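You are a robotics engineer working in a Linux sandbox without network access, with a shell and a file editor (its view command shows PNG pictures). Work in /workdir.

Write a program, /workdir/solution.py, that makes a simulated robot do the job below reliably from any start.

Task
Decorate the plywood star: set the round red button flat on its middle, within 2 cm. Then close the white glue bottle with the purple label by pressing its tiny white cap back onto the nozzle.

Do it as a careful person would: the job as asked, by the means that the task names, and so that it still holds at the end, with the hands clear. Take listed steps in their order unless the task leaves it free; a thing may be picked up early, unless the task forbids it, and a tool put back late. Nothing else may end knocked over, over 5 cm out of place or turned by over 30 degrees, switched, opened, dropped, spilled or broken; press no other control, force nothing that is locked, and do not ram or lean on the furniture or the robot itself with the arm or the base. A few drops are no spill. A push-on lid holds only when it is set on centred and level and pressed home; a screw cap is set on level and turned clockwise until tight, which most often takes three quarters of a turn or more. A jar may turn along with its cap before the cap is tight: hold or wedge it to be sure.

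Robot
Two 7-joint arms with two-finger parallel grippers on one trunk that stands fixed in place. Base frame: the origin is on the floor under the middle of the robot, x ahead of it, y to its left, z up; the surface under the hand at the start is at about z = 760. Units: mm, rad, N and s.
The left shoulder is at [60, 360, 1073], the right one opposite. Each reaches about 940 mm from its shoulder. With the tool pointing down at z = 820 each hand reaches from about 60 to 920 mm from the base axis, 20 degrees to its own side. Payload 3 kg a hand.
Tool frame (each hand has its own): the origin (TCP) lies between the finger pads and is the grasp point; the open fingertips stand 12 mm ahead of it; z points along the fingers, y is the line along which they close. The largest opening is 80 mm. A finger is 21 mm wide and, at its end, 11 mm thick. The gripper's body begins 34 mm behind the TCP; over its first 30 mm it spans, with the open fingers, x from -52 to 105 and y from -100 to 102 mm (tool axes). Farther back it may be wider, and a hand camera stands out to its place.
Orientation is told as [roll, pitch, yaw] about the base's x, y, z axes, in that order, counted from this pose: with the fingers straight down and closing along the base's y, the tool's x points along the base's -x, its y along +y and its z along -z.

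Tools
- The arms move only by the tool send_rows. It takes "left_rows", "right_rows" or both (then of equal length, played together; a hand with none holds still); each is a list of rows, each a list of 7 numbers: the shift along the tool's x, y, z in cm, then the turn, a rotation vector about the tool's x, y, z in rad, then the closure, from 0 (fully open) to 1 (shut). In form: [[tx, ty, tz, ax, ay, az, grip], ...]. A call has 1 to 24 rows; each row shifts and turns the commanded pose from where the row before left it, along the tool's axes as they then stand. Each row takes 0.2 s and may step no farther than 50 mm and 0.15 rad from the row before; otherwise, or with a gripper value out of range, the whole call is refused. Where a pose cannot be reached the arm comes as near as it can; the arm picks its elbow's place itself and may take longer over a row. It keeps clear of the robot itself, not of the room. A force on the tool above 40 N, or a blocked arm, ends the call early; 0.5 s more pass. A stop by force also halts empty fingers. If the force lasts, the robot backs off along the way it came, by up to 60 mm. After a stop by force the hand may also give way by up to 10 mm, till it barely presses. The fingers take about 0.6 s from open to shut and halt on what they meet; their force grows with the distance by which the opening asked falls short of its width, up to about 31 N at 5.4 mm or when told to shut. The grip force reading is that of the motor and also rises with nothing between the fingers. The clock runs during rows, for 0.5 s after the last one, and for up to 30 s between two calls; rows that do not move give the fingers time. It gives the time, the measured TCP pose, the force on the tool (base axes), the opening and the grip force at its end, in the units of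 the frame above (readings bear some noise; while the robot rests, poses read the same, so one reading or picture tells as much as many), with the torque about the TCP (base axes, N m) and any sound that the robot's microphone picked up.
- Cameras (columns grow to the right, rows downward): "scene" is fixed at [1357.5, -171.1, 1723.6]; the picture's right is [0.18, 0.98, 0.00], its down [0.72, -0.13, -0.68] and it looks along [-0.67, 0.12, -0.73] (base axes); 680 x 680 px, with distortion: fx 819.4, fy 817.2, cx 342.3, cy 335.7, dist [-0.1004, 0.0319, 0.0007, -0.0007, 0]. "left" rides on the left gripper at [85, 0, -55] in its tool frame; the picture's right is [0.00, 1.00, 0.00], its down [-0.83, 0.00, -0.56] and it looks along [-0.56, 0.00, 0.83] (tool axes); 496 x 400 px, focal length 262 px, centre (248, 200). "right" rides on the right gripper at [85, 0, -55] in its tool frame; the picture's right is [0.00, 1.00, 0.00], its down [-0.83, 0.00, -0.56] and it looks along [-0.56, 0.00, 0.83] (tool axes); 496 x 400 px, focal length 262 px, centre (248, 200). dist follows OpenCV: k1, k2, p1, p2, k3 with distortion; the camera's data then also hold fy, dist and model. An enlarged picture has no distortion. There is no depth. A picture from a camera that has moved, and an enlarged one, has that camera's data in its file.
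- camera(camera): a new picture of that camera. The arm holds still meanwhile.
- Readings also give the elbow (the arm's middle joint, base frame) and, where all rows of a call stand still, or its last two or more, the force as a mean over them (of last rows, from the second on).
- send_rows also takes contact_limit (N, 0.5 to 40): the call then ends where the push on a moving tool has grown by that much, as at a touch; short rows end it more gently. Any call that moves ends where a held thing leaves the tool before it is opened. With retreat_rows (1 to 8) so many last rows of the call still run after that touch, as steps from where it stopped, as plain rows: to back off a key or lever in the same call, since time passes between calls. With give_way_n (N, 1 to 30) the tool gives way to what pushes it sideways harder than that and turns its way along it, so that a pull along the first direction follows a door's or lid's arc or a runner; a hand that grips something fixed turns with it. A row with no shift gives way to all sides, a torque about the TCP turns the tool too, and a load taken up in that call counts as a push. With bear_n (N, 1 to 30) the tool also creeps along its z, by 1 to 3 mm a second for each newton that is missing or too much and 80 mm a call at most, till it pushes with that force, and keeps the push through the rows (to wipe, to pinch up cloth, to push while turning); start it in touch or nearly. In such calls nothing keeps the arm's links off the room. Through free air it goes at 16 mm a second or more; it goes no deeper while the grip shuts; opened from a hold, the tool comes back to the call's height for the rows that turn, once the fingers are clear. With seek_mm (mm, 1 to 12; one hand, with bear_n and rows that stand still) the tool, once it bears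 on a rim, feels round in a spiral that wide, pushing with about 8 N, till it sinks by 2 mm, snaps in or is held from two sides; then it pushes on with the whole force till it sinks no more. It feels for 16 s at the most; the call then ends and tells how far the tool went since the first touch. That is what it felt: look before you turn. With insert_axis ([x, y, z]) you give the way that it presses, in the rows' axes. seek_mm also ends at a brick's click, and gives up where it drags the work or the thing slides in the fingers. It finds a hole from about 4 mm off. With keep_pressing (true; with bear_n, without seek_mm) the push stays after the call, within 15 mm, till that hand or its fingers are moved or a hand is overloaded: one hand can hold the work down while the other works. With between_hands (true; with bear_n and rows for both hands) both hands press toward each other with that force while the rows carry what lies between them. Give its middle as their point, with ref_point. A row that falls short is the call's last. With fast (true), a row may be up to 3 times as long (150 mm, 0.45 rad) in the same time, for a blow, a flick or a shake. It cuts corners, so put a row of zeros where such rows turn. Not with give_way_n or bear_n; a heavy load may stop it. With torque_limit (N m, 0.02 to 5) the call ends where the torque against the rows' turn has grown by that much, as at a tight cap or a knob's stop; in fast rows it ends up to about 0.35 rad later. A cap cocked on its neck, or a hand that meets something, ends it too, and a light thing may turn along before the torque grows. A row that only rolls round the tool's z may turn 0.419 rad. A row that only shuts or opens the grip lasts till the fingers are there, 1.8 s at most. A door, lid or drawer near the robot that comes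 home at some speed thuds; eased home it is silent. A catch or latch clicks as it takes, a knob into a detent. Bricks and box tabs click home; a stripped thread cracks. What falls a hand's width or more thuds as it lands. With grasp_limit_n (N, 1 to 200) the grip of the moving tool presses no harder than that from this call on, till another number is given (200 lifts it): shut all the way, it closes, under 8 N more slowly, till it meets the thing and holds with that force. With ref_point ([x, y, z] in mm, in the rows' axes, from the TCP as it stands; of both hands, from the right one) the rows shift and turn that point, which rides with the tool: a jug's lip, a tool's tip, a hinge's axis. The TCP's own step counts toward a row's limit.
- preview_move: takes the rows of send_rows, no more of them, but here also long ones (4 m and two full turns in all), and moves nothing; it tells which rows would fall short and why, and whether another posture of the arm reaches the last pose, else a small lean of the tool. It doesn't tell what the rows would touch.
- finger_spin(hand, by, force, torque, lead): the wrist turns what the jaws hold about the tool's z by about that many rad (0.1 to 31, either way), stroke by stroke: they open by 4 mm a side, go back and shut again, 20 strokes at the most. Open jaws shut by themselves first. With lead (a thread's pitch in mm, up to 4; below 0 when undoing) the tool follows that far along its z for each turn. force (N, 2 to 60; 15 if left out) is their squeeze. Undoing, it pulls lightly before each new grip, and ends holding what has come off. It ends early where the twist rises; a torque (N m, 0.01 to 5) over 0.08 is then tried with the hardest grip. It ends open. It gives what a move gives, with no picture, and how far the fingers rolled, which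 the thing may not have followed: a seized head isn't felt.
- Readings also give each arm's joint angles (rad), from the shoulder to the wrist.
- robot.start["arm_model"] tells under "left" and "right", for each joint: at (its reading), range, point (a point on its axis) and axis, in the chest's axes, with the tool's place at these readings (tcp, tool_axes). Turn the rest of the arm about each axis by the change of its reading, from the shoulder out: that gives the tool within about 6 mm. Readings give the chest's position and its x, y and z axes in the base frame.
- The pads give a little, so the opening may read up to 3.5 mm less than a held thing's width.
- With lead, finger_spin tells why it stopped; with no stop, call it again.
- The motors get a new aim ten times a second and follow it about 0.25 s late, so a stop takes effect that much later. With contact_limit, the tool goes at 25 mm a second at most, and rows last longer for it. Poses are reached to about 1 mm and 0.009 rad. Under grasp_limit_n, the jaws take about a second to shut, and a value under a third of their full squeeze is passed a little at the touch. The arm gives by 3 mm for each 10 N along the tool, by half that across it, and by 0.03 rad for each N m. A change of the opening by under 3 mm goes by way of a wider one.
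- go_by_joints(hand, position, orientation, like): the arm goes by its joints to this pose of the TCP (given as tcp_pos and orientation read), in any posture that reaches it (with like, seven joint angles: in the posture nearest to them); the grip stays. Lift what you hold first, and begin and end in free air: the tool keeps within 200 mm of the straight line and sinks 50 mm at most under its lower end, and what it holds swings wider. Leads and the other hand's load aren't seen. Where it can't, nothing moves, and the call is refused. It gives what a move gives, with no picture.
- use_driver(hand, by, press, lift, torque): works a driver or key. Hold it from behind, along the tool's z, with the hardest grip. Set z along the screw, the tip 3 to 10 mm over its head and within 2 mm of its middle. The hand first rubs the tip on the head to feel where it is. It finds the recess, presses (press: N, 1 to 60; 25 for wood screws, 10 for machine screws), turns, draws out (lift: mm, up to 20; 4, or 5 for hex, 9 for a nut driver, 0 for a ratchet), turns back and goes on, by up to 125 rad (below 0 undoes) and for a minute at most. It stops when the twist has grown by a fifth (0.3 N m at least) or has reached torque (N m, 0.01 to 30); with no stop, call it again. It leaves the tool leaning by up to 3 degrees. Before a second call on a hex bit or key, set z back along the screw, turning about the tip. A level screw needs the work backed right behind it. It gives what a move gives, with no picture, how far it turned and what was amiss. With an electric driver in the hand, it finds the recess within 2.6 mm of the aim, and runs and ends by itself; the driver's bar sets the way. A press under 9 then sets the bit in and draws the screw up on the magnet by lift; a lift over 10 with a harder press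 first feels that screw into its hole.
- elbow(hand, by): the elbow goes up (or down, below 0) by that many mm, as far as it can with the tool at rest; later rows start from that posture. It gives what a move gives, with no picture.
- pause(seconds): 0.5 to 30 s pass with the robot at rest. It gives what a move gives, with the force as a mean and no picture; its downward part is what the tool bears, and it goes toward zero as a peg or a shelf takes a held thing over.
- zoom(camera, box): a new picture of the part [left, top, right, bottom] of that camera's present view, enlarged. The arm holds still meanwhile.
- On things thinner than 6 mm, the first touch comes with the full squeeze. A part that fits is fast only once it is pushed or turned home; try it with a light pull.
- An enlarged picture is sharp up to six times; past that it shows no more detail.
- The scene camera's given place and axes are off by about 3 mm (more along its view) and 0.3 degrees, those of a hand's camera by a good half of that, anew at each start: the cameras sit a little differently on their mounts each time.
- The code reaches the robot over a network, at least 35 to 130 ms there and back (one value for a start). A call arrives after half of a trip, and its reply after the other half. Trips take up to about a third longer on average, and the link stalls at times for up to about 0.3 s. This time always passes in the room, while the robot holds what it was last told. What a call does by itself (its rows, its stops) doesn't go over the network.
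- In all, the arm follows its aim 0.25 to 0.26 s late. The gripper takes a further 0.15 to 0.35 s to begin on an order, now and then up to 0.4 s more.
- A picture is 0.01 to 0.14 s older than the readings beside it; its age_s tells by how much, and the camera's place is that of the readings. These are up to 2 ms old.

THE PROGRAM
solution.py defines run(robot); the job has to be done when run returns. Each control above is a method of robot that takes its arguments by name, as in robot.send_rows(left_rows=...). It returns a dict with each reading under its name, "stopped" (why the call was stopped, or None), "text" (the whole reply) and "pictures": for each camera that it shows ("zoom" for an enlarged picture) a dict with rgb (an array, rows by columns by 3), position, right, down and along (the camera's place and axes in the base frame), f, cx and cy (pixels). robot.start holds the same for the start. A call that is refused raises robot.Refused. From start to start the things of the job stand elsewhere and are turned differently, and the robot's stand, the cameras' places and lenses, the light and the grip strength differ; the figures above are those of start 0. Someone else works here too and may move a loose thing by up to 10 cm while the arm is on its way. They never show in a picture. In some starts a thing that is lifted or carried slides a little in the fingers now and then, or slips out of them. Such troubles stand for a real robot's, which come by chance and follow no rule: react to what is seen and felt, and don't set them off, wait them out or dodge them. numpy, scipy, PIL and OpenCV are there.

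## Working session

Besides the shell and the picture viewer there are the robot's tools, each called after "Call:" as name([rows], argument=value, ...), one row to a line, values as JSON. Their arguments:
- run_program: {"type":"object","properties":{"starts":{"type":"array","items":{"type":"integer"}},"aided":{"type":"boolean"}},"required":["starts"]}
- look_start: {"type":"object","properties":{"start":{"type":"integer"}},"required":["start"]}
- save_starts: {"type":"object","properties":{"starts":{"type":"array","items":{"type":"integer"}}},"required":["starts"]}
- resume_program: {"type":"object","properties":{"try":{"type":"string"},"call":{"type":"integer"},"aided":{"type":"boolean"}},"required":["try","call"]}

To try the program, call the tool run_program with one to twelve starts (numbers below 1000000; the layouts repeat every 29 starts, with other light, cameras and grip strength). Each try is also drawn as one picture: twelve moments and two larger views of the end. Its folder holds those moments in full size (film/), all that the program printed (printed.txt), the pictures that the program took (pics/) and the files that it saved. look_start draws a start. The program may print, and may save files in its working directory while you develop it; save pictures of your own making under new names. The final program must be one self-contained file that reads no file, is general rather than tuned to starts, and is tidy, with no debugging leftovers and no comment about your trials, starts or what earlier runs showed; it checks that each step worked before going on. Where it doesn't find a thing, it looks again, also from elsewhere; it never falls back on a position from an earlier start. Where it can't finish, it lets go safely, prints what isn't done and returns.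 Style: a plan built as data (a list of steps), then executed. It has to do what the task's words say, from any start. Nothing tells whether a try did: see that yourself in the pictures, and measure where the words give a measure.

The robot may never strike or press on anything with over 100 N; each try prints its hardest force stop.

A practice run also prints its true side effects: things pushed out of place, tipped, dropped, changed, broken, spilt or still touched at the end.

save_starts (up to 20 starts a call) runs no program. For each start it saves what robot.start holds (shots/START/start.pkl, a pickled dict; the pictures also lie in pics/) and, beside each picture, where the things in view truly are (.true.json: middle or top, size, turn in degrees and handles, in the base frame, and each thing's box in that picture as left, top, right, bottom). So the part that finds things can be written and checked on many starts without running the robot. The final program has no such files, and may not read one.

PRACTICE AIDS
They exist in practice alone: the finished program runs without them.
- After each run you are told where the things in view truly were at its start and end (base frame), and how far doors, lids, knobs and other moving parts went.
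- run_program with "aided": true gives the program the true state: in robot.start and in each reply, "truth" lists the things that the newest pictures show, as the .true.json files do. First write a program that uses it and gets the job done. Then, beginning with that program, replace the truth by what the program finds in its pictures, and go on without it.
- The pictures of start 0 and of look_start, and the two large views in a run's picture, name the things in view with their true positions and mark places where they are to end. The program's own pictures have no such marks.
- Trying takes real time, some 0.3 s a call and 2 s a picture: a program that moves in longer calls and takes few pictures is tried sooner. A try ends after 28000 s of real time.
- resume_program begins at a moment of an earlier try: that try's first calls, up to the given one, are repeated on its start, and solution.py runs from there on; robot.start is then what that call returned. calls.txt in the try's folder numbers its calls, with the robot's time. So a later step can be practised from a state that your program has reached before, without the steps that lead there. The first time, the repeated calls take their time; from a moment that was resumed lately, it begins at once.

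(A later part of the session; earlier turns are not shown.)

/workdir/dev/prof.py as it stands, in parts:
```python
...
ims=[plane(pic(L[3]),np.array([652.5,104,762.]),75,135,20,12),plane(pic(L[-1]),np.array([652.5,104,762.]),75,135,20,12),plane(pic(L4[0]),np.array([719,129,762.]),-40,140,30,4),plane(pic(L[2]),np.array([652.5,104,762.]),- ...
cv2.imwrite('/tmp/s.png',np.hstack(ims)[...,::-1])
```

Call:
run_program(starts=[0,6,8,9,10,18,25,27], aided=true)

```text
start 0: the program ran to its end; ended at 85 s after 66 calls; force stops 2, the hardest at 50 N; side effects: none; picture: runs/011_start0/film.png
truly, at the start (base frame, mm): button middle [665.0, -157.0, 762.0], turned 100.0 degrees; plywood star middle [750.0, -4.0, 763.0], turned 14.0 degrees; glue bottle middle [719.0, 129.0, 823.0], turned 60.0 degrees; elf right lower leg middle [561.0, 254.0, 763.0], turned to 0.0 degrees (shut 0.0, open 45.0); cutting mat middle [550.0, 250.0, 761.0], turned -90.0 degrees; elf right thigh middle [616.0, 279.0, 763.0], turned to 0.0 degrees (shut 0.0, open 40.0); white card middle [559.0, 106.0, 762.0]; pick-up tool middle [562.0, 90.0, 768.0], turned -20.0 degrees; elf left lower leg middle [530.0, 349.0, 763.0], turned to -0.0 degrees (shut 0.0, open -45.0); elf left thigh middle [595.0, 351.0, 763.0], turned to -0.0 degrees (shut 0.0, open -40.0); elf right forearm middle [698.0, 242.0, 763.0], turned to 0.0 degrees (shut 0.0, open 80.0); pick-up tool cap middle [544.0, 40.0, 768.0], turned -20.0 degrees; elf right upper arm middle [731.0, 287.0, 763.0], turned to 0.0 degrees (shut 0.0, open 60.0); glue cap middle [742.0, 136.0, 766.0], turned -70.0 degrees; tweezers middle [558.0, -14.0, 767.0], turned -35.0 degrees; elf left forearm middle [654.0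, 436.0, 763.0], turned to -0.0 degrees (shut 0.0, open -80.0)
truly, at the end (base frame, mm): button middle [749.0, -4.0, 767.0], turned 167.0 degrees; plywood star middle [750.0, -4.0, 763.0], turned 14.0 degrees; glue bottle middle [684.0, 117.0, 823.0], turned 65.0 degrees; glue cap middle [742.0, 125.0, 767.0], turned -73.0 degrees; elf right forearm middle [698.0, 242.0, 763.0], turned to 0.0 degrees (shut 0.0, open 80.0); dial middle [905.0, 120.0, 808.0], turned to 0.0 degrees (shut 0.0, open 355.0); stud pot lid middle [572.0, -189.0, 764.0], turned -90.0 degrees; elf right upper arm middle [731.0, 287.0, 763.0], turned to 0.0 degrees (shut 0.0, open 60.0); kitchen timer middle [905.0, 120.0, 777.0], turned -90.0 degrees; stud pot middle [522.0, -134.0, 769.0], turned -90.0 degrees; gift tag middle [570.0, -285.0, 761.0], turned -84.0 degrees; pick-up tool middle [562.0, 91.0, 768.0], turned -20.0 degrees; pen pot middle [895.0, -10.0, 809.0], turned -90.0 degrees; white card middle [559.0, 106.0, 762.0]; elf right thigh middle [616.0, 279.0, 763.0], turned to 0.0 degrees (shut 0.0, open 40.0); gift tag middle [675.0, -285.0, 761.0], turned -94.0 degrees
truly, parts that move: elf right lower leg turns from 0 (shut) to 45 (open) degrees: 0 at the start, 0 to 0 on the way, 0 at the end; elf right thigh turns from 0 (shut) to 40 (open) degrees: 0 at the start, 0 to 0 on the way, 0 at the end; elf left lower leg turns from 0 (shut) to -45 (open) degrees: -0 at the start, -0 to -0 on the way, -0 at the end; elf left thigh turns from 0 (shut) to -40 (open) degrees: -0 at the start, -0 to -0 on the way, -0 at the end; elf right forearm turns from 0 (shut) to 80 (open) degrees: 0 at the start, 0 to 0 on the way, 0 at the end; elf right upper arm turns from 0 (shut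) to 60 (open) degrees: 0 at the start, 0 to 0 on the way, 0 at the end; elf left forearm turns from 0 (shut) to -80 (open) degrees: -0 at the start, -0 to -0 on the way, -0 at the end; tweezers leaf turns from 0 (shut) to 5 (open) degrees: -0 at the start, -0 to -0 on the way, -0 at the end
moved button_hover button [665.0, -157.0, 762.0] [706.0, -200.0, 762.0] 0
button 20.6 20.6 [ 0.5 -0.1  9.8] 0
place touched [749.2  -3.5 777.3] 20.6
placed [749.  -4. 767.] 0 [750.  -4. 763.]
parked [684. 117. 823.] 0
STOP left stopped in row 4 (left hand): the force on the tool passed its limit at 40 N (the readings are from after the stop); the commanded pose is now the measured one [742.1 136.2 816.4] [742. 136. 810.] 0.009 65.0 stopped in row 4 (left hand): the force on the tool passed its limit at 40 N (the readings are from after the stop); the commanded pose is now the measured one
STOP left stopped in row 4 (left hand): the force on the tool passed its limit at 50 N (the readings are from after the stop); the commanded pose is now the measured one [745.1 134.  812.3] [742. 136. 780.] 0.049 66.5 stopped in row 4 (left hand): the force on the tool passed its limit at 50 N (the readings are from after the stop); the commanded pose is now the measured one
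cap [-1.9  0.6  6.8] 8.2 12.6
STOP left stopped in row 8 (left hand): the held thing left the tool; the commanded pose is now the measured one [740.2 138.5 949.6] [742. 136. 950.] 0.026 82.2 stopped in row 8 (left hand): the held thing left the tool; the commanded pose is now the measured one
moved lost glue cap [742.0, 138.0, 783.0] [742.0, 125.0, 767.0] 90
cap lost {'name': 'glue cap', 'centre': [742.0, 125.0, 767.0], 'size': [9.0, 9.0, 11.0], 'yaw': -73.0, 'tilt': 90, 'foot_top_z': [761.0, 772.0]}

start 6: the program ran to its end; ended at 104 s after 76 calls; force stops 1, the hardest at 40 N; side effects: none; picture: runs/011_start6/film.png
truly, at the start (base frame, mm): button middle [486.0, -197.0, 762.0], turned 62.0 degrees; plywood star middle [716.0, -39.0, 763.0], turned 81.0 degrees; glue bottle middle [669.0, 129.0, 823.0], turned 60.0 degrees; elf right lower leg middle [511.0, 254.0, 763.0], turned to 0.0 degrees (shut 0.0, open 45.0); stud pot lid middle [522.0, -189.0, 764.0], turned -90.0 degrees; cutting mat middle [500.0, 250.0, 761.0], turned -90.0 degrees; gift tag middle [520.0, -285.0, 761.0], turned -84.0 degrees; elf right thigh middle [566.0, 279.0, 763.0], turned to 0.0 degrees (shut 0.0, open 40.0); stud pot middle [472.0, -134.0, 769.0], turned -90.0 degrees; embossing folder middle [534.0, -430.0, 822.0], turned to -0.0 degrees (shut 0.0, open 100.0); elf left lower leg middle [480.0, 349.0, 763.0], turned to -0.0 degrees (shut 0.0, open -45.0); elf left thigh middle [545.0, 351.0, 763.0], turned to -0.0 degrees (shut 0.0, open -40.0); press bed middle [545.0, -430.0, 816.0], slid to 0.0 (shut 0.0, open 172.0); gift tag middle [625.0, -285.0, 761.0], turned -94.0 degrees; elf right forearm middle [648.0, 242.0, 763.0], turned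 to 0.0 degrees (shut 0.0, open 80.0); white card middle [509.0, 106.0, 762.0]
truly, at the end (base frame, mm): button middle [717.0, -39.0, 767.0], turned 115.0 degrees; plywood star middle [716.0, -39.0, 763.0], turned 81.0 degrees; glue bottle middle [603.0, 102.0, 823.0], turned 59.0 degrees; glue cap middle [603.0, 102.0, 880.0], turned -148.0 degrees; stud middle [534.0, 152.0, 763.0], turned -80.0 degrees; pick-up tool middle [512.0, 91.0, 768.0], turned -20.0 degrees; white card middle [509.0, 106.0, 762.0]; elf right forearm middle [648.0, 242.0, 763.0], turned to 0.0 degrees (shut 0.0, open 80.0); elf right lower leg middle [511.0, 254.0, 763.0], turned to 0.0 degrees (shut 0.0, open 45.0); elf right thigh middle [566.0, 279.0, 763.0], turned to 0.0 degrees (shut 0.0, open 40.0); cutting mat middle [500.0, 250.0, 761.0], turned -90.0 degrees; pick-up tool cap middle [494.0, 40.0, 768.0], turned -20.0 degrees; elf right upper arm middle [681.0, 287.0, 763.0], turned to 0.0 degrees (shut 0.0, open 60.0); tweezers middle [508.0, -14.0, 767.0], turned -35.0 degrees; tweezers leaf middle [508.0, -23.0, 767.0], turned to -0.0 degrees (shut 0.0, open 5.0); paper elf middle [702.0, 358.0, 764.0], turned -90.0 degrees
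truly, parts that move: elf right lower leg turns from 0 (shut) to 45 (open) degrees: 0 at the start, 0 to 0 on the way, 0 at the end; elf right thigh turns from 0 (shut) to 40 (open) degrees: 0 at the start, 0 to 0 on the way, 0 at the end; embossing folder turns from 0 (shut) to 100 (open) degrees: -0 at the start, -0 to -0 on the way, -0 at the end; elf left lower leg turns from 0 (shut) to -45 (open) degrees: -0 at the start, -0 to -0 on the way, -0 at the end; elf left thigh turns from 0 (shut) to -40 (open) degrees: -0 at the start, -0 to -0 on the way, -0 at the end; press bed slides from 0 (shut) to 172 (open) mm: 0 at the start, 0 to 0 on the way, 0 at the end; elf right forearm turns from 0 (shut) to 80 (open) degrees: 0 at the start, 0 to 0 on the way, 0 at the end; tweezers leaf turns from 0 (shut) to 5 (open) degrees: -0 at the start, -0 to -0 on the way, -0 at the end
STOP right stopped in row 7 (right hand): the force on the tool passed its limit at 40 N (the readings are from after the stop); the commanded pose is now the measured one [ 485.5 -196.9  772.2] [ 486. -197.  768.] 0.002 12.5 stopped in row 7 (right hand): the force on the tool passed its limit at 40 N (the readings are from after the stop); the commanded pose is now the measured one
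button 20.7 20.7 [-0.5 -0.2 10.5] 0
place touched [716.4 -38.9 777.4] 20.7
placed [717. -39. 767.] 0 [716. -39. 763.]
parked [601. 104. 823.] 0
cap [ 0.5 -0.   4.5] 8.3 11.1
[-0.023, 0.37, 0.04, 2.314, 1.82, 1.435, 0.438]
cap [ 0.3 -0.4  5. ] 0 8.3
touch touched 881.7
press 10 881.7 [] None 23.0
press 14 878.8 ['heard: snap'] snap 23.7
end [603. 102. 880.] 0 [603. 102. 823.]

start 8: the program ran to its end; ended at 105 s after 76 calls; force stops 0; side effects: none; picture: runs/011_start8/film.png
truly, at the start (base frame, mm): button middle [522.0, -145.0, 762.0], turned -131.0 degrees; plywood star middle [807.0, -24.0, 763.0], turned 32.0 degrees; glue bottle middle [769.0, 129.0, 823.0], turned 60.0 degrees; embossing folder middle [634.0, -430.0, 822.0], turned to -0.0 degrees (shut 0.0, open 100.0); stud pot lid middle [622.0, -189.0, 764.0], turned -90.0 degrees; gift tag middle [620.0, -285.0, 761.0], turned -84.0 degrees; press bed middle [645.0, -430.0, 816.0], slid to 0.0 (shut 0.0, open 172.0); stud pot middle [572.0, -134.0, 769.0], turned -90.0 degrees; elf left lower leg middle [580.0, 349.0, 763.0], turned to -0.0 degrees (shut 0.0, open -45.0); cutting mat middle [600.0, 250.0, 761.0], turned -90.0 degrees; elf right lower leg middle [611.0, 254.0, 763.0], turned to 0.0 degrees (shut 0.0, open 45.0); press crank middle [730.0, -454.0, 848.0], turned to 0.0 degrees (shut 0.0, open 1080.0); elf left thigh middle [645.0, 351.0, 763.0], turned to -0.0 degrees (shut 0.0, open -40.0); gift tag middle [725.0, -285.0, 761.0], turned -94.0 degrees; elf right thigh middle [666.0, 279.0, 763.0], turned to 0.0 degrees (shut 0.0, open 40.0); embossing press middle [730.0, -430.0, 818.0], turned -90.0 degrees
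truly, at the end (base frame, mm): button middle [809.0, -23.0, 767.0], turned -78.0 degrees; plywood star middle [807.0, -24.0, 763.0], turned 32.0 degrees; glue bottle middle [702.0, 106.0, 823.0], turned 60.0 degrees; glue cap middle [703.0, 106.0, 880.0], turned 167.0 degrees; pick-up tool middle [612.0, 90.0, 768.0], turned -20.0 degrees; white card middle [609.0, 106.0, 762.0]; elf right forearm middle [748.0, 242.0, 763.0], turned to 0.0 degrees (shut 0.0, open 80.0); elf right lower leg middle [611.0, 254.0, 763.0], turned to 0.0 degrees (shut 0.0, open 45.0); elf right thigh middle [666.0, 279.0, 763.0], turned to 0.0 degrees (shut 0.0, open 40.0); cutting mat middle [600.0, 250.0, 761.0], turned -90.0 degrees; pick-up tool cap middle [594.0, 40.0, 768.0], turned -20.0 degrees; elf right upper arm middle [781.0, 287.0, 763.0], turned to 0.0 degrees (shut 0.0, open 60.0); tweezers middle [608.0, -14.0, 767.0], turned -35.0 degrees; tweezers leaf middle [608.0, -23.0, 767.0], turned to -0.0 degrees (shut 0.0, open 5.0); elf left thigh middle [645.0, 351.0, 763.0], turned to -0.0 degrees (shut 0.0, open -40.0); elf left lower leg middle [580.0, 349.0, 763.0], turned to -0.0 degrees (shut 0.0, open -45.0)
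truly, parts that move: embossing folder turns from 0 (shut) to 100 (open) degrees: -0 at the start, -0 to -0 on the way, -0 at the end; press bed slides from 0 (shut) to 172 (open) mm: 0 at the start, 0 to 0 on the way, 0 at the end; elf left lower leg turns from 0 (shut) to -45 (open) degrees: -0 at the start, -0 to -0 on the way, -0 at the end; elf right lower leg turns from 0 (shut) to 45 (open) degrees: 0 at the start, 0 to 0 on the way, 0 at the end; press crank turns from 0 (shut) to 1080 (open) degrees: 0 at the start, 0 to 0 on the way, 0 at the end; elf left thigh turns from 0 (shut) to -40 (open) degrees: -0 at the start, -0 to -0 on the way, -0 at the end; elf right thigh turns from 0 (shut) to 40 (open) degrees: 0 at the start, 0 to 0 on the way, 0 at the end; tweezers leaf turns from 0 (shut) to 5 (open) degrees: -0 at the start, -0 to -0 on the way, -0 at the end
button 21.0 21.0 [ 0.5  0.  10. ] 0
place touched [808.4 -24.  779. ] 20.5
placed [809. -23. 767.] 0 [807. -24. 763.]
parked [702. 105. 823.] 0
cap [ 0.5 -0.5  4.3] 8.0 21.1
[-0.166, 0.581, 0.206, 1.97, 1.744, 1.326, 0.562]
cap [ 0.3 -0.1  4.9] 0 8.0
touch touched 881.4
press 10 881.0 [] None 23.0
press 14 877.5 ['heard: snap'] snap 22.9
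end [703. 106. 880.] 0 [702. 106. 823.]

start 9: the program ran to its end; ended at 100 s after 75 calls; force stops 0; side effects: none; picture: runs/011_start9/film.png
truly, at the start (base frame, mm): button middle [739.0, -206.0, 762.0], turned -102.0 degrees; plywood star middle [772.0, -37.0, 763.0], turned -81.0 degrees; glue bottle middle [769.0, 129.0, 823.0], turned 60.0 degrees; stud pot lid middle [622.0, -189.0, 764.0], turned -90.0 degrees; stud pot middle [572.0, -134.0, 769.0], turned -90.0 degrees; cutting mat middle [600.0, 250.0, 761.0], turned -90.0 degrees; elf right lower leg middle [611.0, 254.0, 763.0], turned to 0.0 degrees (shut 0.0, open 45.0); gift tag middle [620.0, -285.0, 761.0], turned -84.0 degrees; elf left lower leg middle [580.0, 349.0, 763.0], turned to -0.0 degrees (shut 0.0, open -45.0); embossing folder middle [634.0, -430.0, 822.0], turned to -0.0 degrees (shut 0.0, open 100.0); elf right thigh middle [666.0, 279.0, 763.0], turned to 0.0 degrees (shut 0.0, open 40.0); white card middle [609.0, 106.0, 762.0]; pick-up tool middle [612.0, 90.0, 768.0], turned -20.0 degrees; press bed middle [645.0, -430.0, 816.0], slid to 0.0 (shut 0.0, open 172.0); elf left thigh middle [645.0, 351.0, 763.0], turned to -0.0 degrees (shut 0.0, open -40.0); gift tag middle [725.0, -285.0, 761.0], turned -94.0 degrees
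truly, at the end (base frame, mm): button middle [773.0, -34.0, 767.0], turned -37.0 degrees; plywood star middle [772.0, -37.0, 763.0], turned -81.0 degrees; glue bottle middle [700.0, 104.0, 823.0], turned 60.0 degrees; glue cap middle [700.0, 104.0, 880.0], turned 169.0 degrees; stud middle [634.0, 152.0, 763.0], turned -80.0 degrees; pick-up tool middle [612.0, 90.0, 768.0], turned -20.0 degrees; white card middle [609.0, 106.0, 762.0]; elf right forearm middle [748.0, 242.0, 763.0], turned to 0.0 degrees (shut 0.0, open 80.0); elf right lower leg middle [611.0, 254.0, 763.0], turned to 0.0 degrees (shut 0.0, open 45.0); elf right thigh middle [666.0, 279.0, 763.0], turned to 0.0 degrees (shut 0.0, open 40.0); cutting mat middle [600.0, 250.0, 761.0], turned -90.0 degrees; pick-up tool cap middle [594.0, 40.0, 768.0], turned -20.0 degrees; elf right upper arm middle [781.0, 287.0, 763.0], turned to 0.0 degrees (shut 0.0, open 60.0); tweezers middle [608.0, -14.0, 767.0], turned -35.0 degrees; tweezers leaf middle [608.0, -23.0, 767.0], turned to -0.0 degrees (shut 0.0, open 5.0); elf left lower leg middle [580.0, 349.0, 763.0], turned to -0.0 degrees (shut 0.0, open -45.0)
truly, parts that move: elf right lower leg turns from 0 (shut) to 45 (open) degrees: 0 at the start, 0 to 0 on the way, 0 at the end; elf left lower leg turns from 0 (shut) to -45 (open) degrees: -0 at the start, -0 to -0 on the way, -0 at the end; embossing folder turns from 0 (shut) to 100 (open) degrees: -0 at the start, -0 to -0 on the way, -0 at the end; elf right thigh turns from 0 (shut) to 40 (open) degrees: 0 at the start, 0 to 0 on the way, 0 at the end; press bed slides from 0 (shut) to 172 (open) mm: 0 at the start, 0 to 0 on the way, 0 at the end; elf left thigh turns from 0 (shut) to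 -40 (open) degrees: -0 at the start, -0 to -0 on the way, -0 at the end; tweezers leaf turns from 0 (shut) to 5 (open) degrees: -0 at the start, -0 to -0 on the way, -0 at the end; postal scale tare button slides from 0 (shut) to 2 (open) mm: -0 at the start, -0 to -0 on the way, -0 at the end
button 20.9 20.9 [-0.3  0.4 10.7] 0
place touched [771.7 -36.7 778.9] 20.9
placed [773. -34. 767.] 0 [772. -37. 763.]
parked [701. 104. 823.] 0
cap [ 0.3 -0.1  4.3] 8.2 21.2
[-0.176, 0.583, 0.222, 1.969, 1.735, 1.321, 0.564]
cap [ 0.2 -1.1  5.1] 2 8.2
touch touched 882.1
press 10 880.6 ['heard: snap'] snap 25.0
end [700. 104. 880.] 1 [700. 104. 823.]

start 10: the program ran to its end; ended at 100 s after 76 calls; force stops 0; side effects: none; picture: runs/011_start10/film.png
truly, at the start (base frame, mm): button middle [540.0, -229.0, 762.0], turned 157.0 degrees; plywood star middle [728.0, -66.0, 763.0], turned 63.0 degrees; glue bottle middle [719.0, 79.0, 823.0], turned 60.0 degrees; elf right thigh middle [616.0, 229.0, 763.0], turned to 0.0 degrees (shut 0.0, open 40.0); elf right forearm middle [698.0, 192.0, 763.0], turned to 0.0 degrees (shut 0.0, open 80.0); elf right upper arm middle [731.0, 237.0, 763.0], turned to 0.0 degrees (shut 0.0, open 60.0); elf right lower leg middle [561.0, 204.0, 763.0], turned to 0.0 degrees (shut 0.0, open 45.0); elf left thigh middle [595.0, 301.0, 763.0], turned to -0.0 degrees (shut 0.0, open -40.0); cutting mat middle [550.0, 200.0, 761.0], turned -90.0 degrees; embossing folder middle [584.0, -480.0, 822.0], turned to -0.0 degrees (shut 0.0, open 100.0); elf left lower leg middle [530.0, 299.0, 763.0], turned to -0.0 degrees (shut 0.0, open -45.0); press bed middle [595.0, -480.0, 816.0], slid to 0.0 (shut 0.0, open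 172.0); paper elf middle [752.0, 308.0, 764.0], turned -90.0 degrees; gift tag middle [570.0, -335.0, 761.0], turned -84.0 degrees; elf left upper arm middle [704.0, 359.0, 763.0], turned to 0.0 degrees (shut 0.0, open -60.0); press crank middle [680.0, -504.0, 848.0], turned to 0.0 degrees (shut 0.0, open 1080.0)
truly, at the end (base frame, mm): button middle [728.0, -66.0, 767.0], turned -120.0 degrees; plywood star middle [728.0, -66.0, 763.0], turned 63.0 degrees; glue bottle middle [654.0, 58.0, 823.0], turned 54.0 degrees; glue cap middle [654.0, 58.0, 880.0], turned -165.0 degrees; white card middle [559.0, 56.0, 762.0]; pick-up tool middle [562.0, 41.0, 768.0], turned -20.0 degrees; elf right forearm middle [698.0, 192.0, 763.0], turned to 0.0 degrees (shut 0.0, open 80.0); elf right thigh middle [616.0, 229.0, 763.0], turned to 0.0 degrees (shut 0.0, open 40.0); elf right lower leg middle [561.0, 204.0, 763.0], turned to 0.0 degrees (shut 0.0, open 45.0); cutting mat middle [550.0, 200.0, 761.0], turned -90.0 degrees; pick-up tool cap middle [544.0, -10.0, 768.0], turned -20.0 degrees; elf right upper arm middle [731.0, 237.0, 763.0], turned to 0.0 degrees (shut 0.0, open 60.0); tweezers middle [558.0, -64.0, 767.0], turned -35.0 degrees; tweezers leaf middle [558.0, -73.0, 767.0], turned to -0.0 degrees (shut 0.0, open 5.0); elf left thigh middle [595.0, 301.0, 763.0], turned to -0.0 degrees (shut 0.0, open -40.0); elf left lower leg middle [530.0, 299.0, 763.0], turned to -0.0 degrees (shut 0.0, open -45.0)
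truly, parts that move: elf right thigh turns from 0 (shut) to 40 (open) degrees: 0 at the start, 0 to 0 on the way, 0 at the end; elf right forearm turns from 0 (shut) to 80 (open) degrees: 0 at the start, 0 to 0 on the way, 0 at the end; elf right upper arm turns from 0 (shut) to 60 (open) degrees: 0 at the start, 0 to 0 on the way, 0 at the end; elf right lower leg turns from 0 (shut) to 45 (open) degrees: 0 at the start, 0 to 0 on the way, 0 at the end; elf left thigh turns from 0 (shut) to -40 (open) degrees: -0 at the start, -0 to -0 on the way, -0 at the end; embossing folder turns from 0 (shut) to 100 (open) degrees: -0 at the start, -0 to -0 on the way, -0 at the end; elf left lower leg turns from 0 (shut) to -45 (open) degrees: -0 at the start, -0 to -0 on the way, -0 at the end; press bed slides from 0 (shut) to 172 (open) mm: 0 at the start, 0 to 0 on the way, 0 at the end
button 21.0 21.0 [ 0.4  0.5 10.1] 0
place touched [727.9 -65.7 777. ] 21.1
placed [728. -66. 767.] 0 [728. -66. 763.]
parked [654.  59. 823.] 0
cap [ 0.2 -0.4  7.4] 8.4 12.1
[-0.119, 0.496, 0.248, 2.115, 1.829, 1.29, 0.483]
cap [-0.1  0.2  7.1] 0 8.4
touch touched 881.1999999999999
press 10 881.0 [] None 22.6
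press 14 880.6 ['heard: snap'] snap 22.7
end [654.  58. 880.] 0 [654.  58. 823.]

start 18: the program ran to its end; ended at 70 s after 60 calls; force stops 0; side effects: none; picture: runs/011_start18/film.png
truly, at the start (base frame, mm): button middle [640.0, -122.0, 762.0], turned -148.0 degrees; plywood star middle [794.0, 2.0, 763.0], turned -166.0 degrees; glue bottle middle [769.0, 129.0, 823.0], turned 60.0 degrees; elf right lower leg middle [611.0, 254.0, 763.0], turned to 0.0 degrees (shut 0.0, open 45.0); elf right thigh middle [666.0, 279.0, 763.0], turned to 0.0 degrees (shut 0.0, open 40.0); cutting mat middle [600.0, 250.0, 761.0], turned -90.0 degrees; elf left thigh middle [645.0, 351.0, 763.0], turned to -0.0 degrees (shut 0.0, open -40.0); elf left lower leg middle [580.0, 349.0, 763.0], turned to -0.0 degrees (shut 0.0, open -45.0); elf right forearm middle [748.0, 242.0, 763.0], turned to 0.0 degrees (shut 0.0, open 80.0); stud pot lid middle [622.0, -189.0, 764.0], turned -90.0 degrees; stud pot middle [572.0, -134.0, 769.0], turned -90.0 degrees; elf right upper arm middle [781.0, 287.0, 763.0], turned to 0.0 degrees (shut 0.0, open 60.0); gift tag middle [620.0, -285.0, 761.0], turned -84.0 degrees; white card middle [609.0, 106.0, 762.0]; pick-up tool middle [612.0, 90.0, 768.0], turned -20.0 degrees; elf left forearm middle [704.0, 436.0, 763.0], turned to -0.0 degrees (shut 0.0, open -80.0)
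truly, at the end (base frame, mm): button middle [795.0, 4.0, 767.0], turned -91.0 degrees; plywood star middle [794.0, 2.0, 763.0], turned -166.0 degrees; glue bottle middle [702.0, 104.0, 823.0], turned 60.0 degrees; glue cap middle [817.0, 140.0, 767.0], turned -83.0 degrees; dial middle [955.0, 120.0, 808.0], turned to 0.0 degrees (shut 0.0, open 355.0); elf right forearm middle [748.0, 242.0, 763.0], turned to 0.0 degrees (shut 0.0, open 80.0); kitchen timer middle [955.0, 120.0, 777.0], turned -90.0 degrees; elf right upper arm middle [781.0, 287.0, 763.0], turned to 0.0 degrees (shut 0.0, open 60.0); stud pot middle [572.0, -134.0, 769.0], turned -90.0 degrees; stud pot lid middle [622.0, -189.0, 764.0], turned -90.0 degrees; pen pot middle [945.0, -10.0, 809.0], turned -90.0 degrees; pick-up tool middle [612.0, 90.0, 768.0], turned -20.0 degrees; gift tag middle [620.0, -285.0, 761.0], turned -84.0 degrees; white card middle [609.0, 106.0, 762.0]; elf right thigh middle [666.0, 279.0, 763.0], turned to 0.0 degrees (shut 0.0, open 40.0); elf right lower leg middle [611.0, 254.0, 763.0], turned to 0.0 degrees (shut 0.0, open 45.0)
truly, parts that move: elf right lower leg turns from 0 (shut) to 45 (open) degrees: 0 at the start, 0 to 0 on the way, 0 at the end; elf right thigh turns from 0 (shut) to 40 (open) degrees: 0 at the start, 0 to 0 on the way, 0 at the end; elf left thigh turns from 0 (shut) to -40 (open) degrees: -0 at the start, -0 to -0 on the way, -0 at the end; elf left lower leg turns from 0 (shut) to -45 (open) degrees: -0 at the start, -0 to -0 on the way, -0 at the end; elf right forearm turns from 0 (shut) to 80 (open) degrees: 0 at the start, 0 to 0 on the way, 0 at the end; elf right upper arm turns from 0 (shut) to 60 (open) degrees: 0 at the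 start, 0 to 0 on the way, 0 at the end; elf left forearm turns from 0 (shut) to -80 (open) degrees: -0 at the start, -0 to -0 on the way, -0 at the end; tweezers leaf turns from 0 (shut) to 5 (open) degrees: -0 at the start, -0 to -0 on the way, -0 at the end
button 20.7 20.7 [-0.2 -0.2  9.7] 0
place touched [793.7   1.7 779.2] 20.7
placed [795.   4. 767.] 0 [794.   2. 763.]
parked [702. 104. 823.] 0
cap [0.3 0.  5.7] 8.3 15.2
STOP left stopped in row 8 (left hand): the held thing left the tool; the commanded pose is now the measured one [792.3 137.3 949.8] [792. 136. 950.] 0.002 66.9 stopped in row 8 (left hand): the held thing left the tool; the commanded pose is now the measured one
moved lost glue cap [792.0, 136.0, 784.0] [817.0, 140.0, 767.0] 90
cap lost {'name': 'glue cap', 'centre': [817.0, 140.0, 767.0], 'size': [9.0, 9.0, 11.0], 'yaw': -83.0, 'tilt': 90, 'foot_top_z': [761.0, 773.0]}

start 25: the program ran to its end; ended at 101 s after 76 calls; force stops 0; side effects: none; picture: runs/011_start25/film.png
truly, at the start (base frame, mm): button middle [524.0, -177.0, 762.0], turned -88.0 degrees; plywood star middle [722.0, 10.0, 763.0], turned 6.0 degrees; glue bottle middle [719.0, 179.0, 823.0], turned 60.0 degrees; stud pot lid middle [572.0, -139.0, 764.0], turned -90.0 degrees; stud pot middle [522.0, -84.0, 769.0], turned -90.0 degrees; gift tag middle [570.0, -235.0, 761.0], turned -84.0 degrees; cutting mat middle [550.0, 300.0, 761.0], turned -90.0 degrees; elf right lower leg middle [561.0, 304.0, 763.0], turned to 0.0 degrees (shut 0.0, open 45.0); embossing folder middle [584.0, -380.0, 822.0], turned to -0.0 degrees (shut 0.0, open 100.0); press bed middle [595.0, -380.0, 816.0], slid to 0.0 (shut 0.0, open 172.0); elf left lower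 leg middle [530.0, 399.0, 763.0], turned to -0.0 degrees (shut 0.0, open -45.0); gift tag middle [675.0, -235.0, 761.0], turned -94.0 degrees; press crank middle [680.0, -404.0, 848.0], turned to 0.0 degrees (shut 0.0, open 1080.0); postal scale tare button middle [751.0, -205.0, 779.0], slid to -0.0 (shut 0.0, open 2.0); white card middle [559.0, 156.0, 762.0]; pick-up tool middle [562.0, 140.0, 768.0], turned -20.0 degrees
truly, at the end (base frame, mm): button middle [722.0, 10.0, 767.0], turned -62.0 degrees; plywood star middle [722.0, 10.0, 763.0], turned 6.0 degrees; glue bottle middle [652.0, 155.0, 823.0], turned 60.0 degrees; glue cap middle [652.0, 155.0, 880.0], turned -152.0 degrees; stud middle [584.0, 202.0, 763.0], turned -80.0 degrees; white card middle [559.0, 156.0, 762.0]; pick-up tool middle [562.0, 141.0, 768.0], turned -20.0 degrees; elf right forearm middle [698.0, 292.0, 763.0], turned to 0.0 degrees (shut 0.0, open 80.0); elf right lower leg middle [561.0, 304.0, 763.0], turned to 0.0 degrees (shut 0.0, open 45.0); elf right thigh middle [616.0, 329.0, 763.0], turned to 0.0 degrees (shut 0.0, open 40.0); cutting mat middle [550.0, 300.0, 761.0], turned -90.0 degrees; pick-up tool cap middle [544.0, 90.0, 768.0], turned -20.0 degrees; elf right upper arm middle [731.0, 337.0, 763.0], turned to 0.0 degrees (shut 0.0, open 60.0); tweezers middle [558.0, 36.0, 767.0], turned -35.0 degrees; tweezers leaf middle [558.0, 27.0, 767.0], turned to -0.0 degrees (shut 0.0, open 5.0); elf left thigh middle [595.0, 401.0, 763.0], turned to -0.0 degrees (shut 0.0, open -40.0)
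truly, parts that move: elf right lower leg turns from 0 (shut) to 45 (open) degrees: 0 at the start, 0 to 0 on the way, 0 at the end; embossing folder turns from 0 (shut) to 100 (open) degrees: -0 at the start, -0 to -0 on the way, -0 at the end; press bed slides from 0 (shut) to 172 (open) mm: 0 at the start, 0 to 0 on the way, 0 at the end; elf left lower leg turns from 0 (shut) to -45 (open) degrees: -0 at the start, -0 to -0 on the way, -0 at the end; press crank turns from 0 (shut) to 1080 (open) degrees: 0 at the start, 0 to 0 on the way, 0 at the end; postal scale tare button slides from 0 (shut) to 2 (open) mm: -0 at the start, -0 to -0 on the way, -0 at the end; tweezers leaf turns from 0 (shut) to 5 (open) degrees: -0 at the start, -0 to -0 on the way, -0 at the end; dial turns from 0 (shut) to 355 (open) degrees: 0 at the start, 0 to 0 on the way, 0 at the end
button 20.7 20.7 [ 0.3 -0.2 11. ] 0
place touched [722.2  10.6 777.8] 20.7
placed [722.  10. 767.] 0 [722.  10. 763.]
parked [651. 154. 823.] 0
cap [-0.9  0.1  6.8] 8.0 26.6
[-0.106, 0.475, 0.023, 2.147, 1.728, 1.475, 0.511]
cap [-0.3 -0.5 11. ] 0 8.2
touch touched 880.5
press 10 879.5 [] None 23.1
press 14 876.4 ['heard: snap'] snap 23.5
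end [652. 155. 880.] 0 [652. 155. 823.]

start 27: the program ran to its end; ended at 109 s after 81 calls; force stops 0; side effects: none; picture: runs/011_start27/film.png
truly, at the start (base frame, mm): button middle [692.0, -236.0, 762.0], turned 72.0 degrees; plywood star middle [731.0, -84.0, 763.0], turned 94.0 degrees; glue bottle middle [769.0, 79.0, 823.0], turned 60.0 degrees; elf right thigh middle [666.0, 229.0, 763.0], turned to 0.0 degrees (shut 0.0, open 40.0); elf right lower leg middle [611.0, 204.0, 763.0], turned to 0.0 degrees (shut 0.0, open 45.0); cutting mat middle [600.0, 200.0, 761.0], turned -90.0 degrees; stud pot lid middle [622.0, -239.0, 764.0], turned -90.0 degrees; elf left thigh middle [645.0, 301.0, 763.0], turned to -0.0 degrees (shut 0.0, open -40.0); elf right forearm middle [748.0, 192.0, 763.0], turned to 0.0 degrees (shut 0.0, open 80.0); elf left lower leg middle [580.0, 299.0, 763.0], turned to -0.0 degrees (shut 0.0, open -45.0); stud pot middle [572.0, -184.0, 769.0], turned -90.0 degrees; gift tag middle [620.0, -335.0, 761.0], turned -84.0 degrees; elf right upper arm middle [781.0, 237.0, 763.0], turned to 0.0 degrees (shut 0.0, open 60.0); embossing folder middle [634.0, -480.0, 822.0], turned to -0.0 degrees (shut 0.0, open 100.0); gift tag middle [725.0, -335.0, 761.0], turned -94.0 degrees; press bed middle [645.0, -480.0, 816.0], slid to 0.0 (shut 0.0, open 172.0)
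truly, at the end (base frame, mm): button middle [731.0, -83.0, 767.0], turned 130.0 degrees; plywood star middle [731.0, -84.0, 763.0], turned 94.0 degrees; glue bottle middle [703.0, 54.0, 823.0], turned 60.0 degrees; glue cap middle [703.0, 54.0, 880.0], turned -170.0 degrees; stud middle [634.0, 102.0, 763.0], turned -80.0 degrees; pick-up tool middle [612.0, 40.0, 768.0], turned -20.0 degrees; white card middle [609.0, 56.0, 762.0]; elf right forearm middle [748.0, 192.0, 763.0], turned to 0.0 degrees (shut 0.0, open 80.0); elf right lower leg middle [611.0, 204.0, 763.0], turned to 0.0 degrees (shut 0.0, open 45.0); elf right thigh middle [666.0, 229.0, 763.0], turned to 0.0 degrees (shut 0.0, open 40.0); cutting mat middle [600.0, 200.0, 761.0], turned -90.0 degrees; pick-up tool cap middle [594.0, -10.0, 768.0], turned -20.0 degrees; elf right upper arm middle [781.0, 237.0, 763.0], turned to 0.0 degrees (shut 0.0, open 60.0); tweezers middle [608.0, -64.0, 767.0], turned -35.0 degrees; tweezers leaf middle [608.0, -73.0, 767.0], turned to -0.0 degrees (shut 0.0, open 5.0); elf left lower leg middle [580.0, 299.0, 763.0], turned to -0.0 degrees (shut 0.0, open -45.0)
truly, parts that move: elf right thigh turns from 0 (shut) to 40 (open) degrees: 0 at the start, 0 to 0 on the way, 0 at the end; elf right lower leg turns from 0 (shut) to 45 (open) degrees: 0 at the start, 0 to 0 on the way, 0 at the end; elf left thigh turns from 0 (shut) to -40 (open) degrees: -0 at the start, -0 to -0 on the way, -0 at the end; elf right forearm turns from 0 (shut) to 80 (open) degrees: 0 at the start, 0 to 0 on the way, 0 at the end; elf left lower leg turns from 0 (shut) to -45 (open) degrees: -0 at the start, -0 to -0 on the way, -0 at the end; elf right upper arm turns from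 0 (shut) to 60 (open) degrees: 0 at the start, 0 to 0 on the way, 0 at the end; embossing folder turns from 0 (shut) to 100 (open) degrees: -0 at the start, -0 to -0 on the way, -0 at the end; press bed slides from 0 (shut) to 172 (open) mm: 0 at the start, 0 to 0 on the way, 0 at the end
moved button_hover button [692.0, -236.0, 762.0] [746.0, -283.0, 762.0] 0
button 21.3 21.3 [-0.1  0.3  9.8] 1
place touched [731.  -83.1 777.2] 21.3
placed [731. -83. 767.] 0 [731. -84. 763.]
parked [702.  55. 823.] 0
cap [ 0.7 -0.6  7.6] 8.1 20.6
[-0.154, 0.604, 0.298, 1.948, 1.787, 1.236, 0.539]
cap [ 0.1 -0.6  7.4] 0 8.1
touch touched 880.6
press 10 880.8 [] None 25.4
press 14 879.2 ['heard: snap'] snap 25.5
end [703.  54. 880.] 0 [703.  54. 823.]
```

```bash
cd /workdir && cat > dev/data.py <<'EOF'
import pickle, glob, numpy as np, cv2
def load(pats=("010_*","011_*")):
    out=[]
    for p in pats:
        for d in sorted(glob.glob(f'/workdir/runs/{p}/log.pkl')):
            for e in pickle.load(open(d,'rb')): e['run']=d.split('/')[-2]; out.append(e)
    return out
def sheet(ims,cols,w,out='/tmp/s.png',labels=None):
    h=max(int(i.shape[0]*w/i.shape[1]) for i in ims); rows=(len(ims)+cols-1)//cols
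    W=np.zeros((rows*h,cols*w,3),np.uint8)
    for k,i in enumerate(ims):
        if i.ndim==2: i=np.dstack([i]*3)
        i=cv2.resize(np.ascontiguousarray(i),(w,int(i.shape[0]*w/i.shape[1])),interpolation=cv2.INTER_AREA)
        if labels: cv2.putText(i,str(labels[k]),(2,12),0,0.42,(0,255,255),1)
        W[k//cols*h:k//cols*h+i.shape[0],k%cols*w:k%cols*w+w]=i
    cv2.imwrite(out,W[...,::-1])
EOF
python3 - <<'EOF'
import sys; sys.path.insert(0,'dev')
from data import *
D=load()
ims=[];lab=[]
for tag in ('button_hover','placed','hover_l','hover_r'):
    E=[e for e in D if e['tag']==tag][-8:]
    ims+=[e['pic']['rgb'] for e in E]; lab+=[e['run'][4:] for e in E]
sheet(ims,8,240,labels=lab)
EOF
```

```text
(no output)
```

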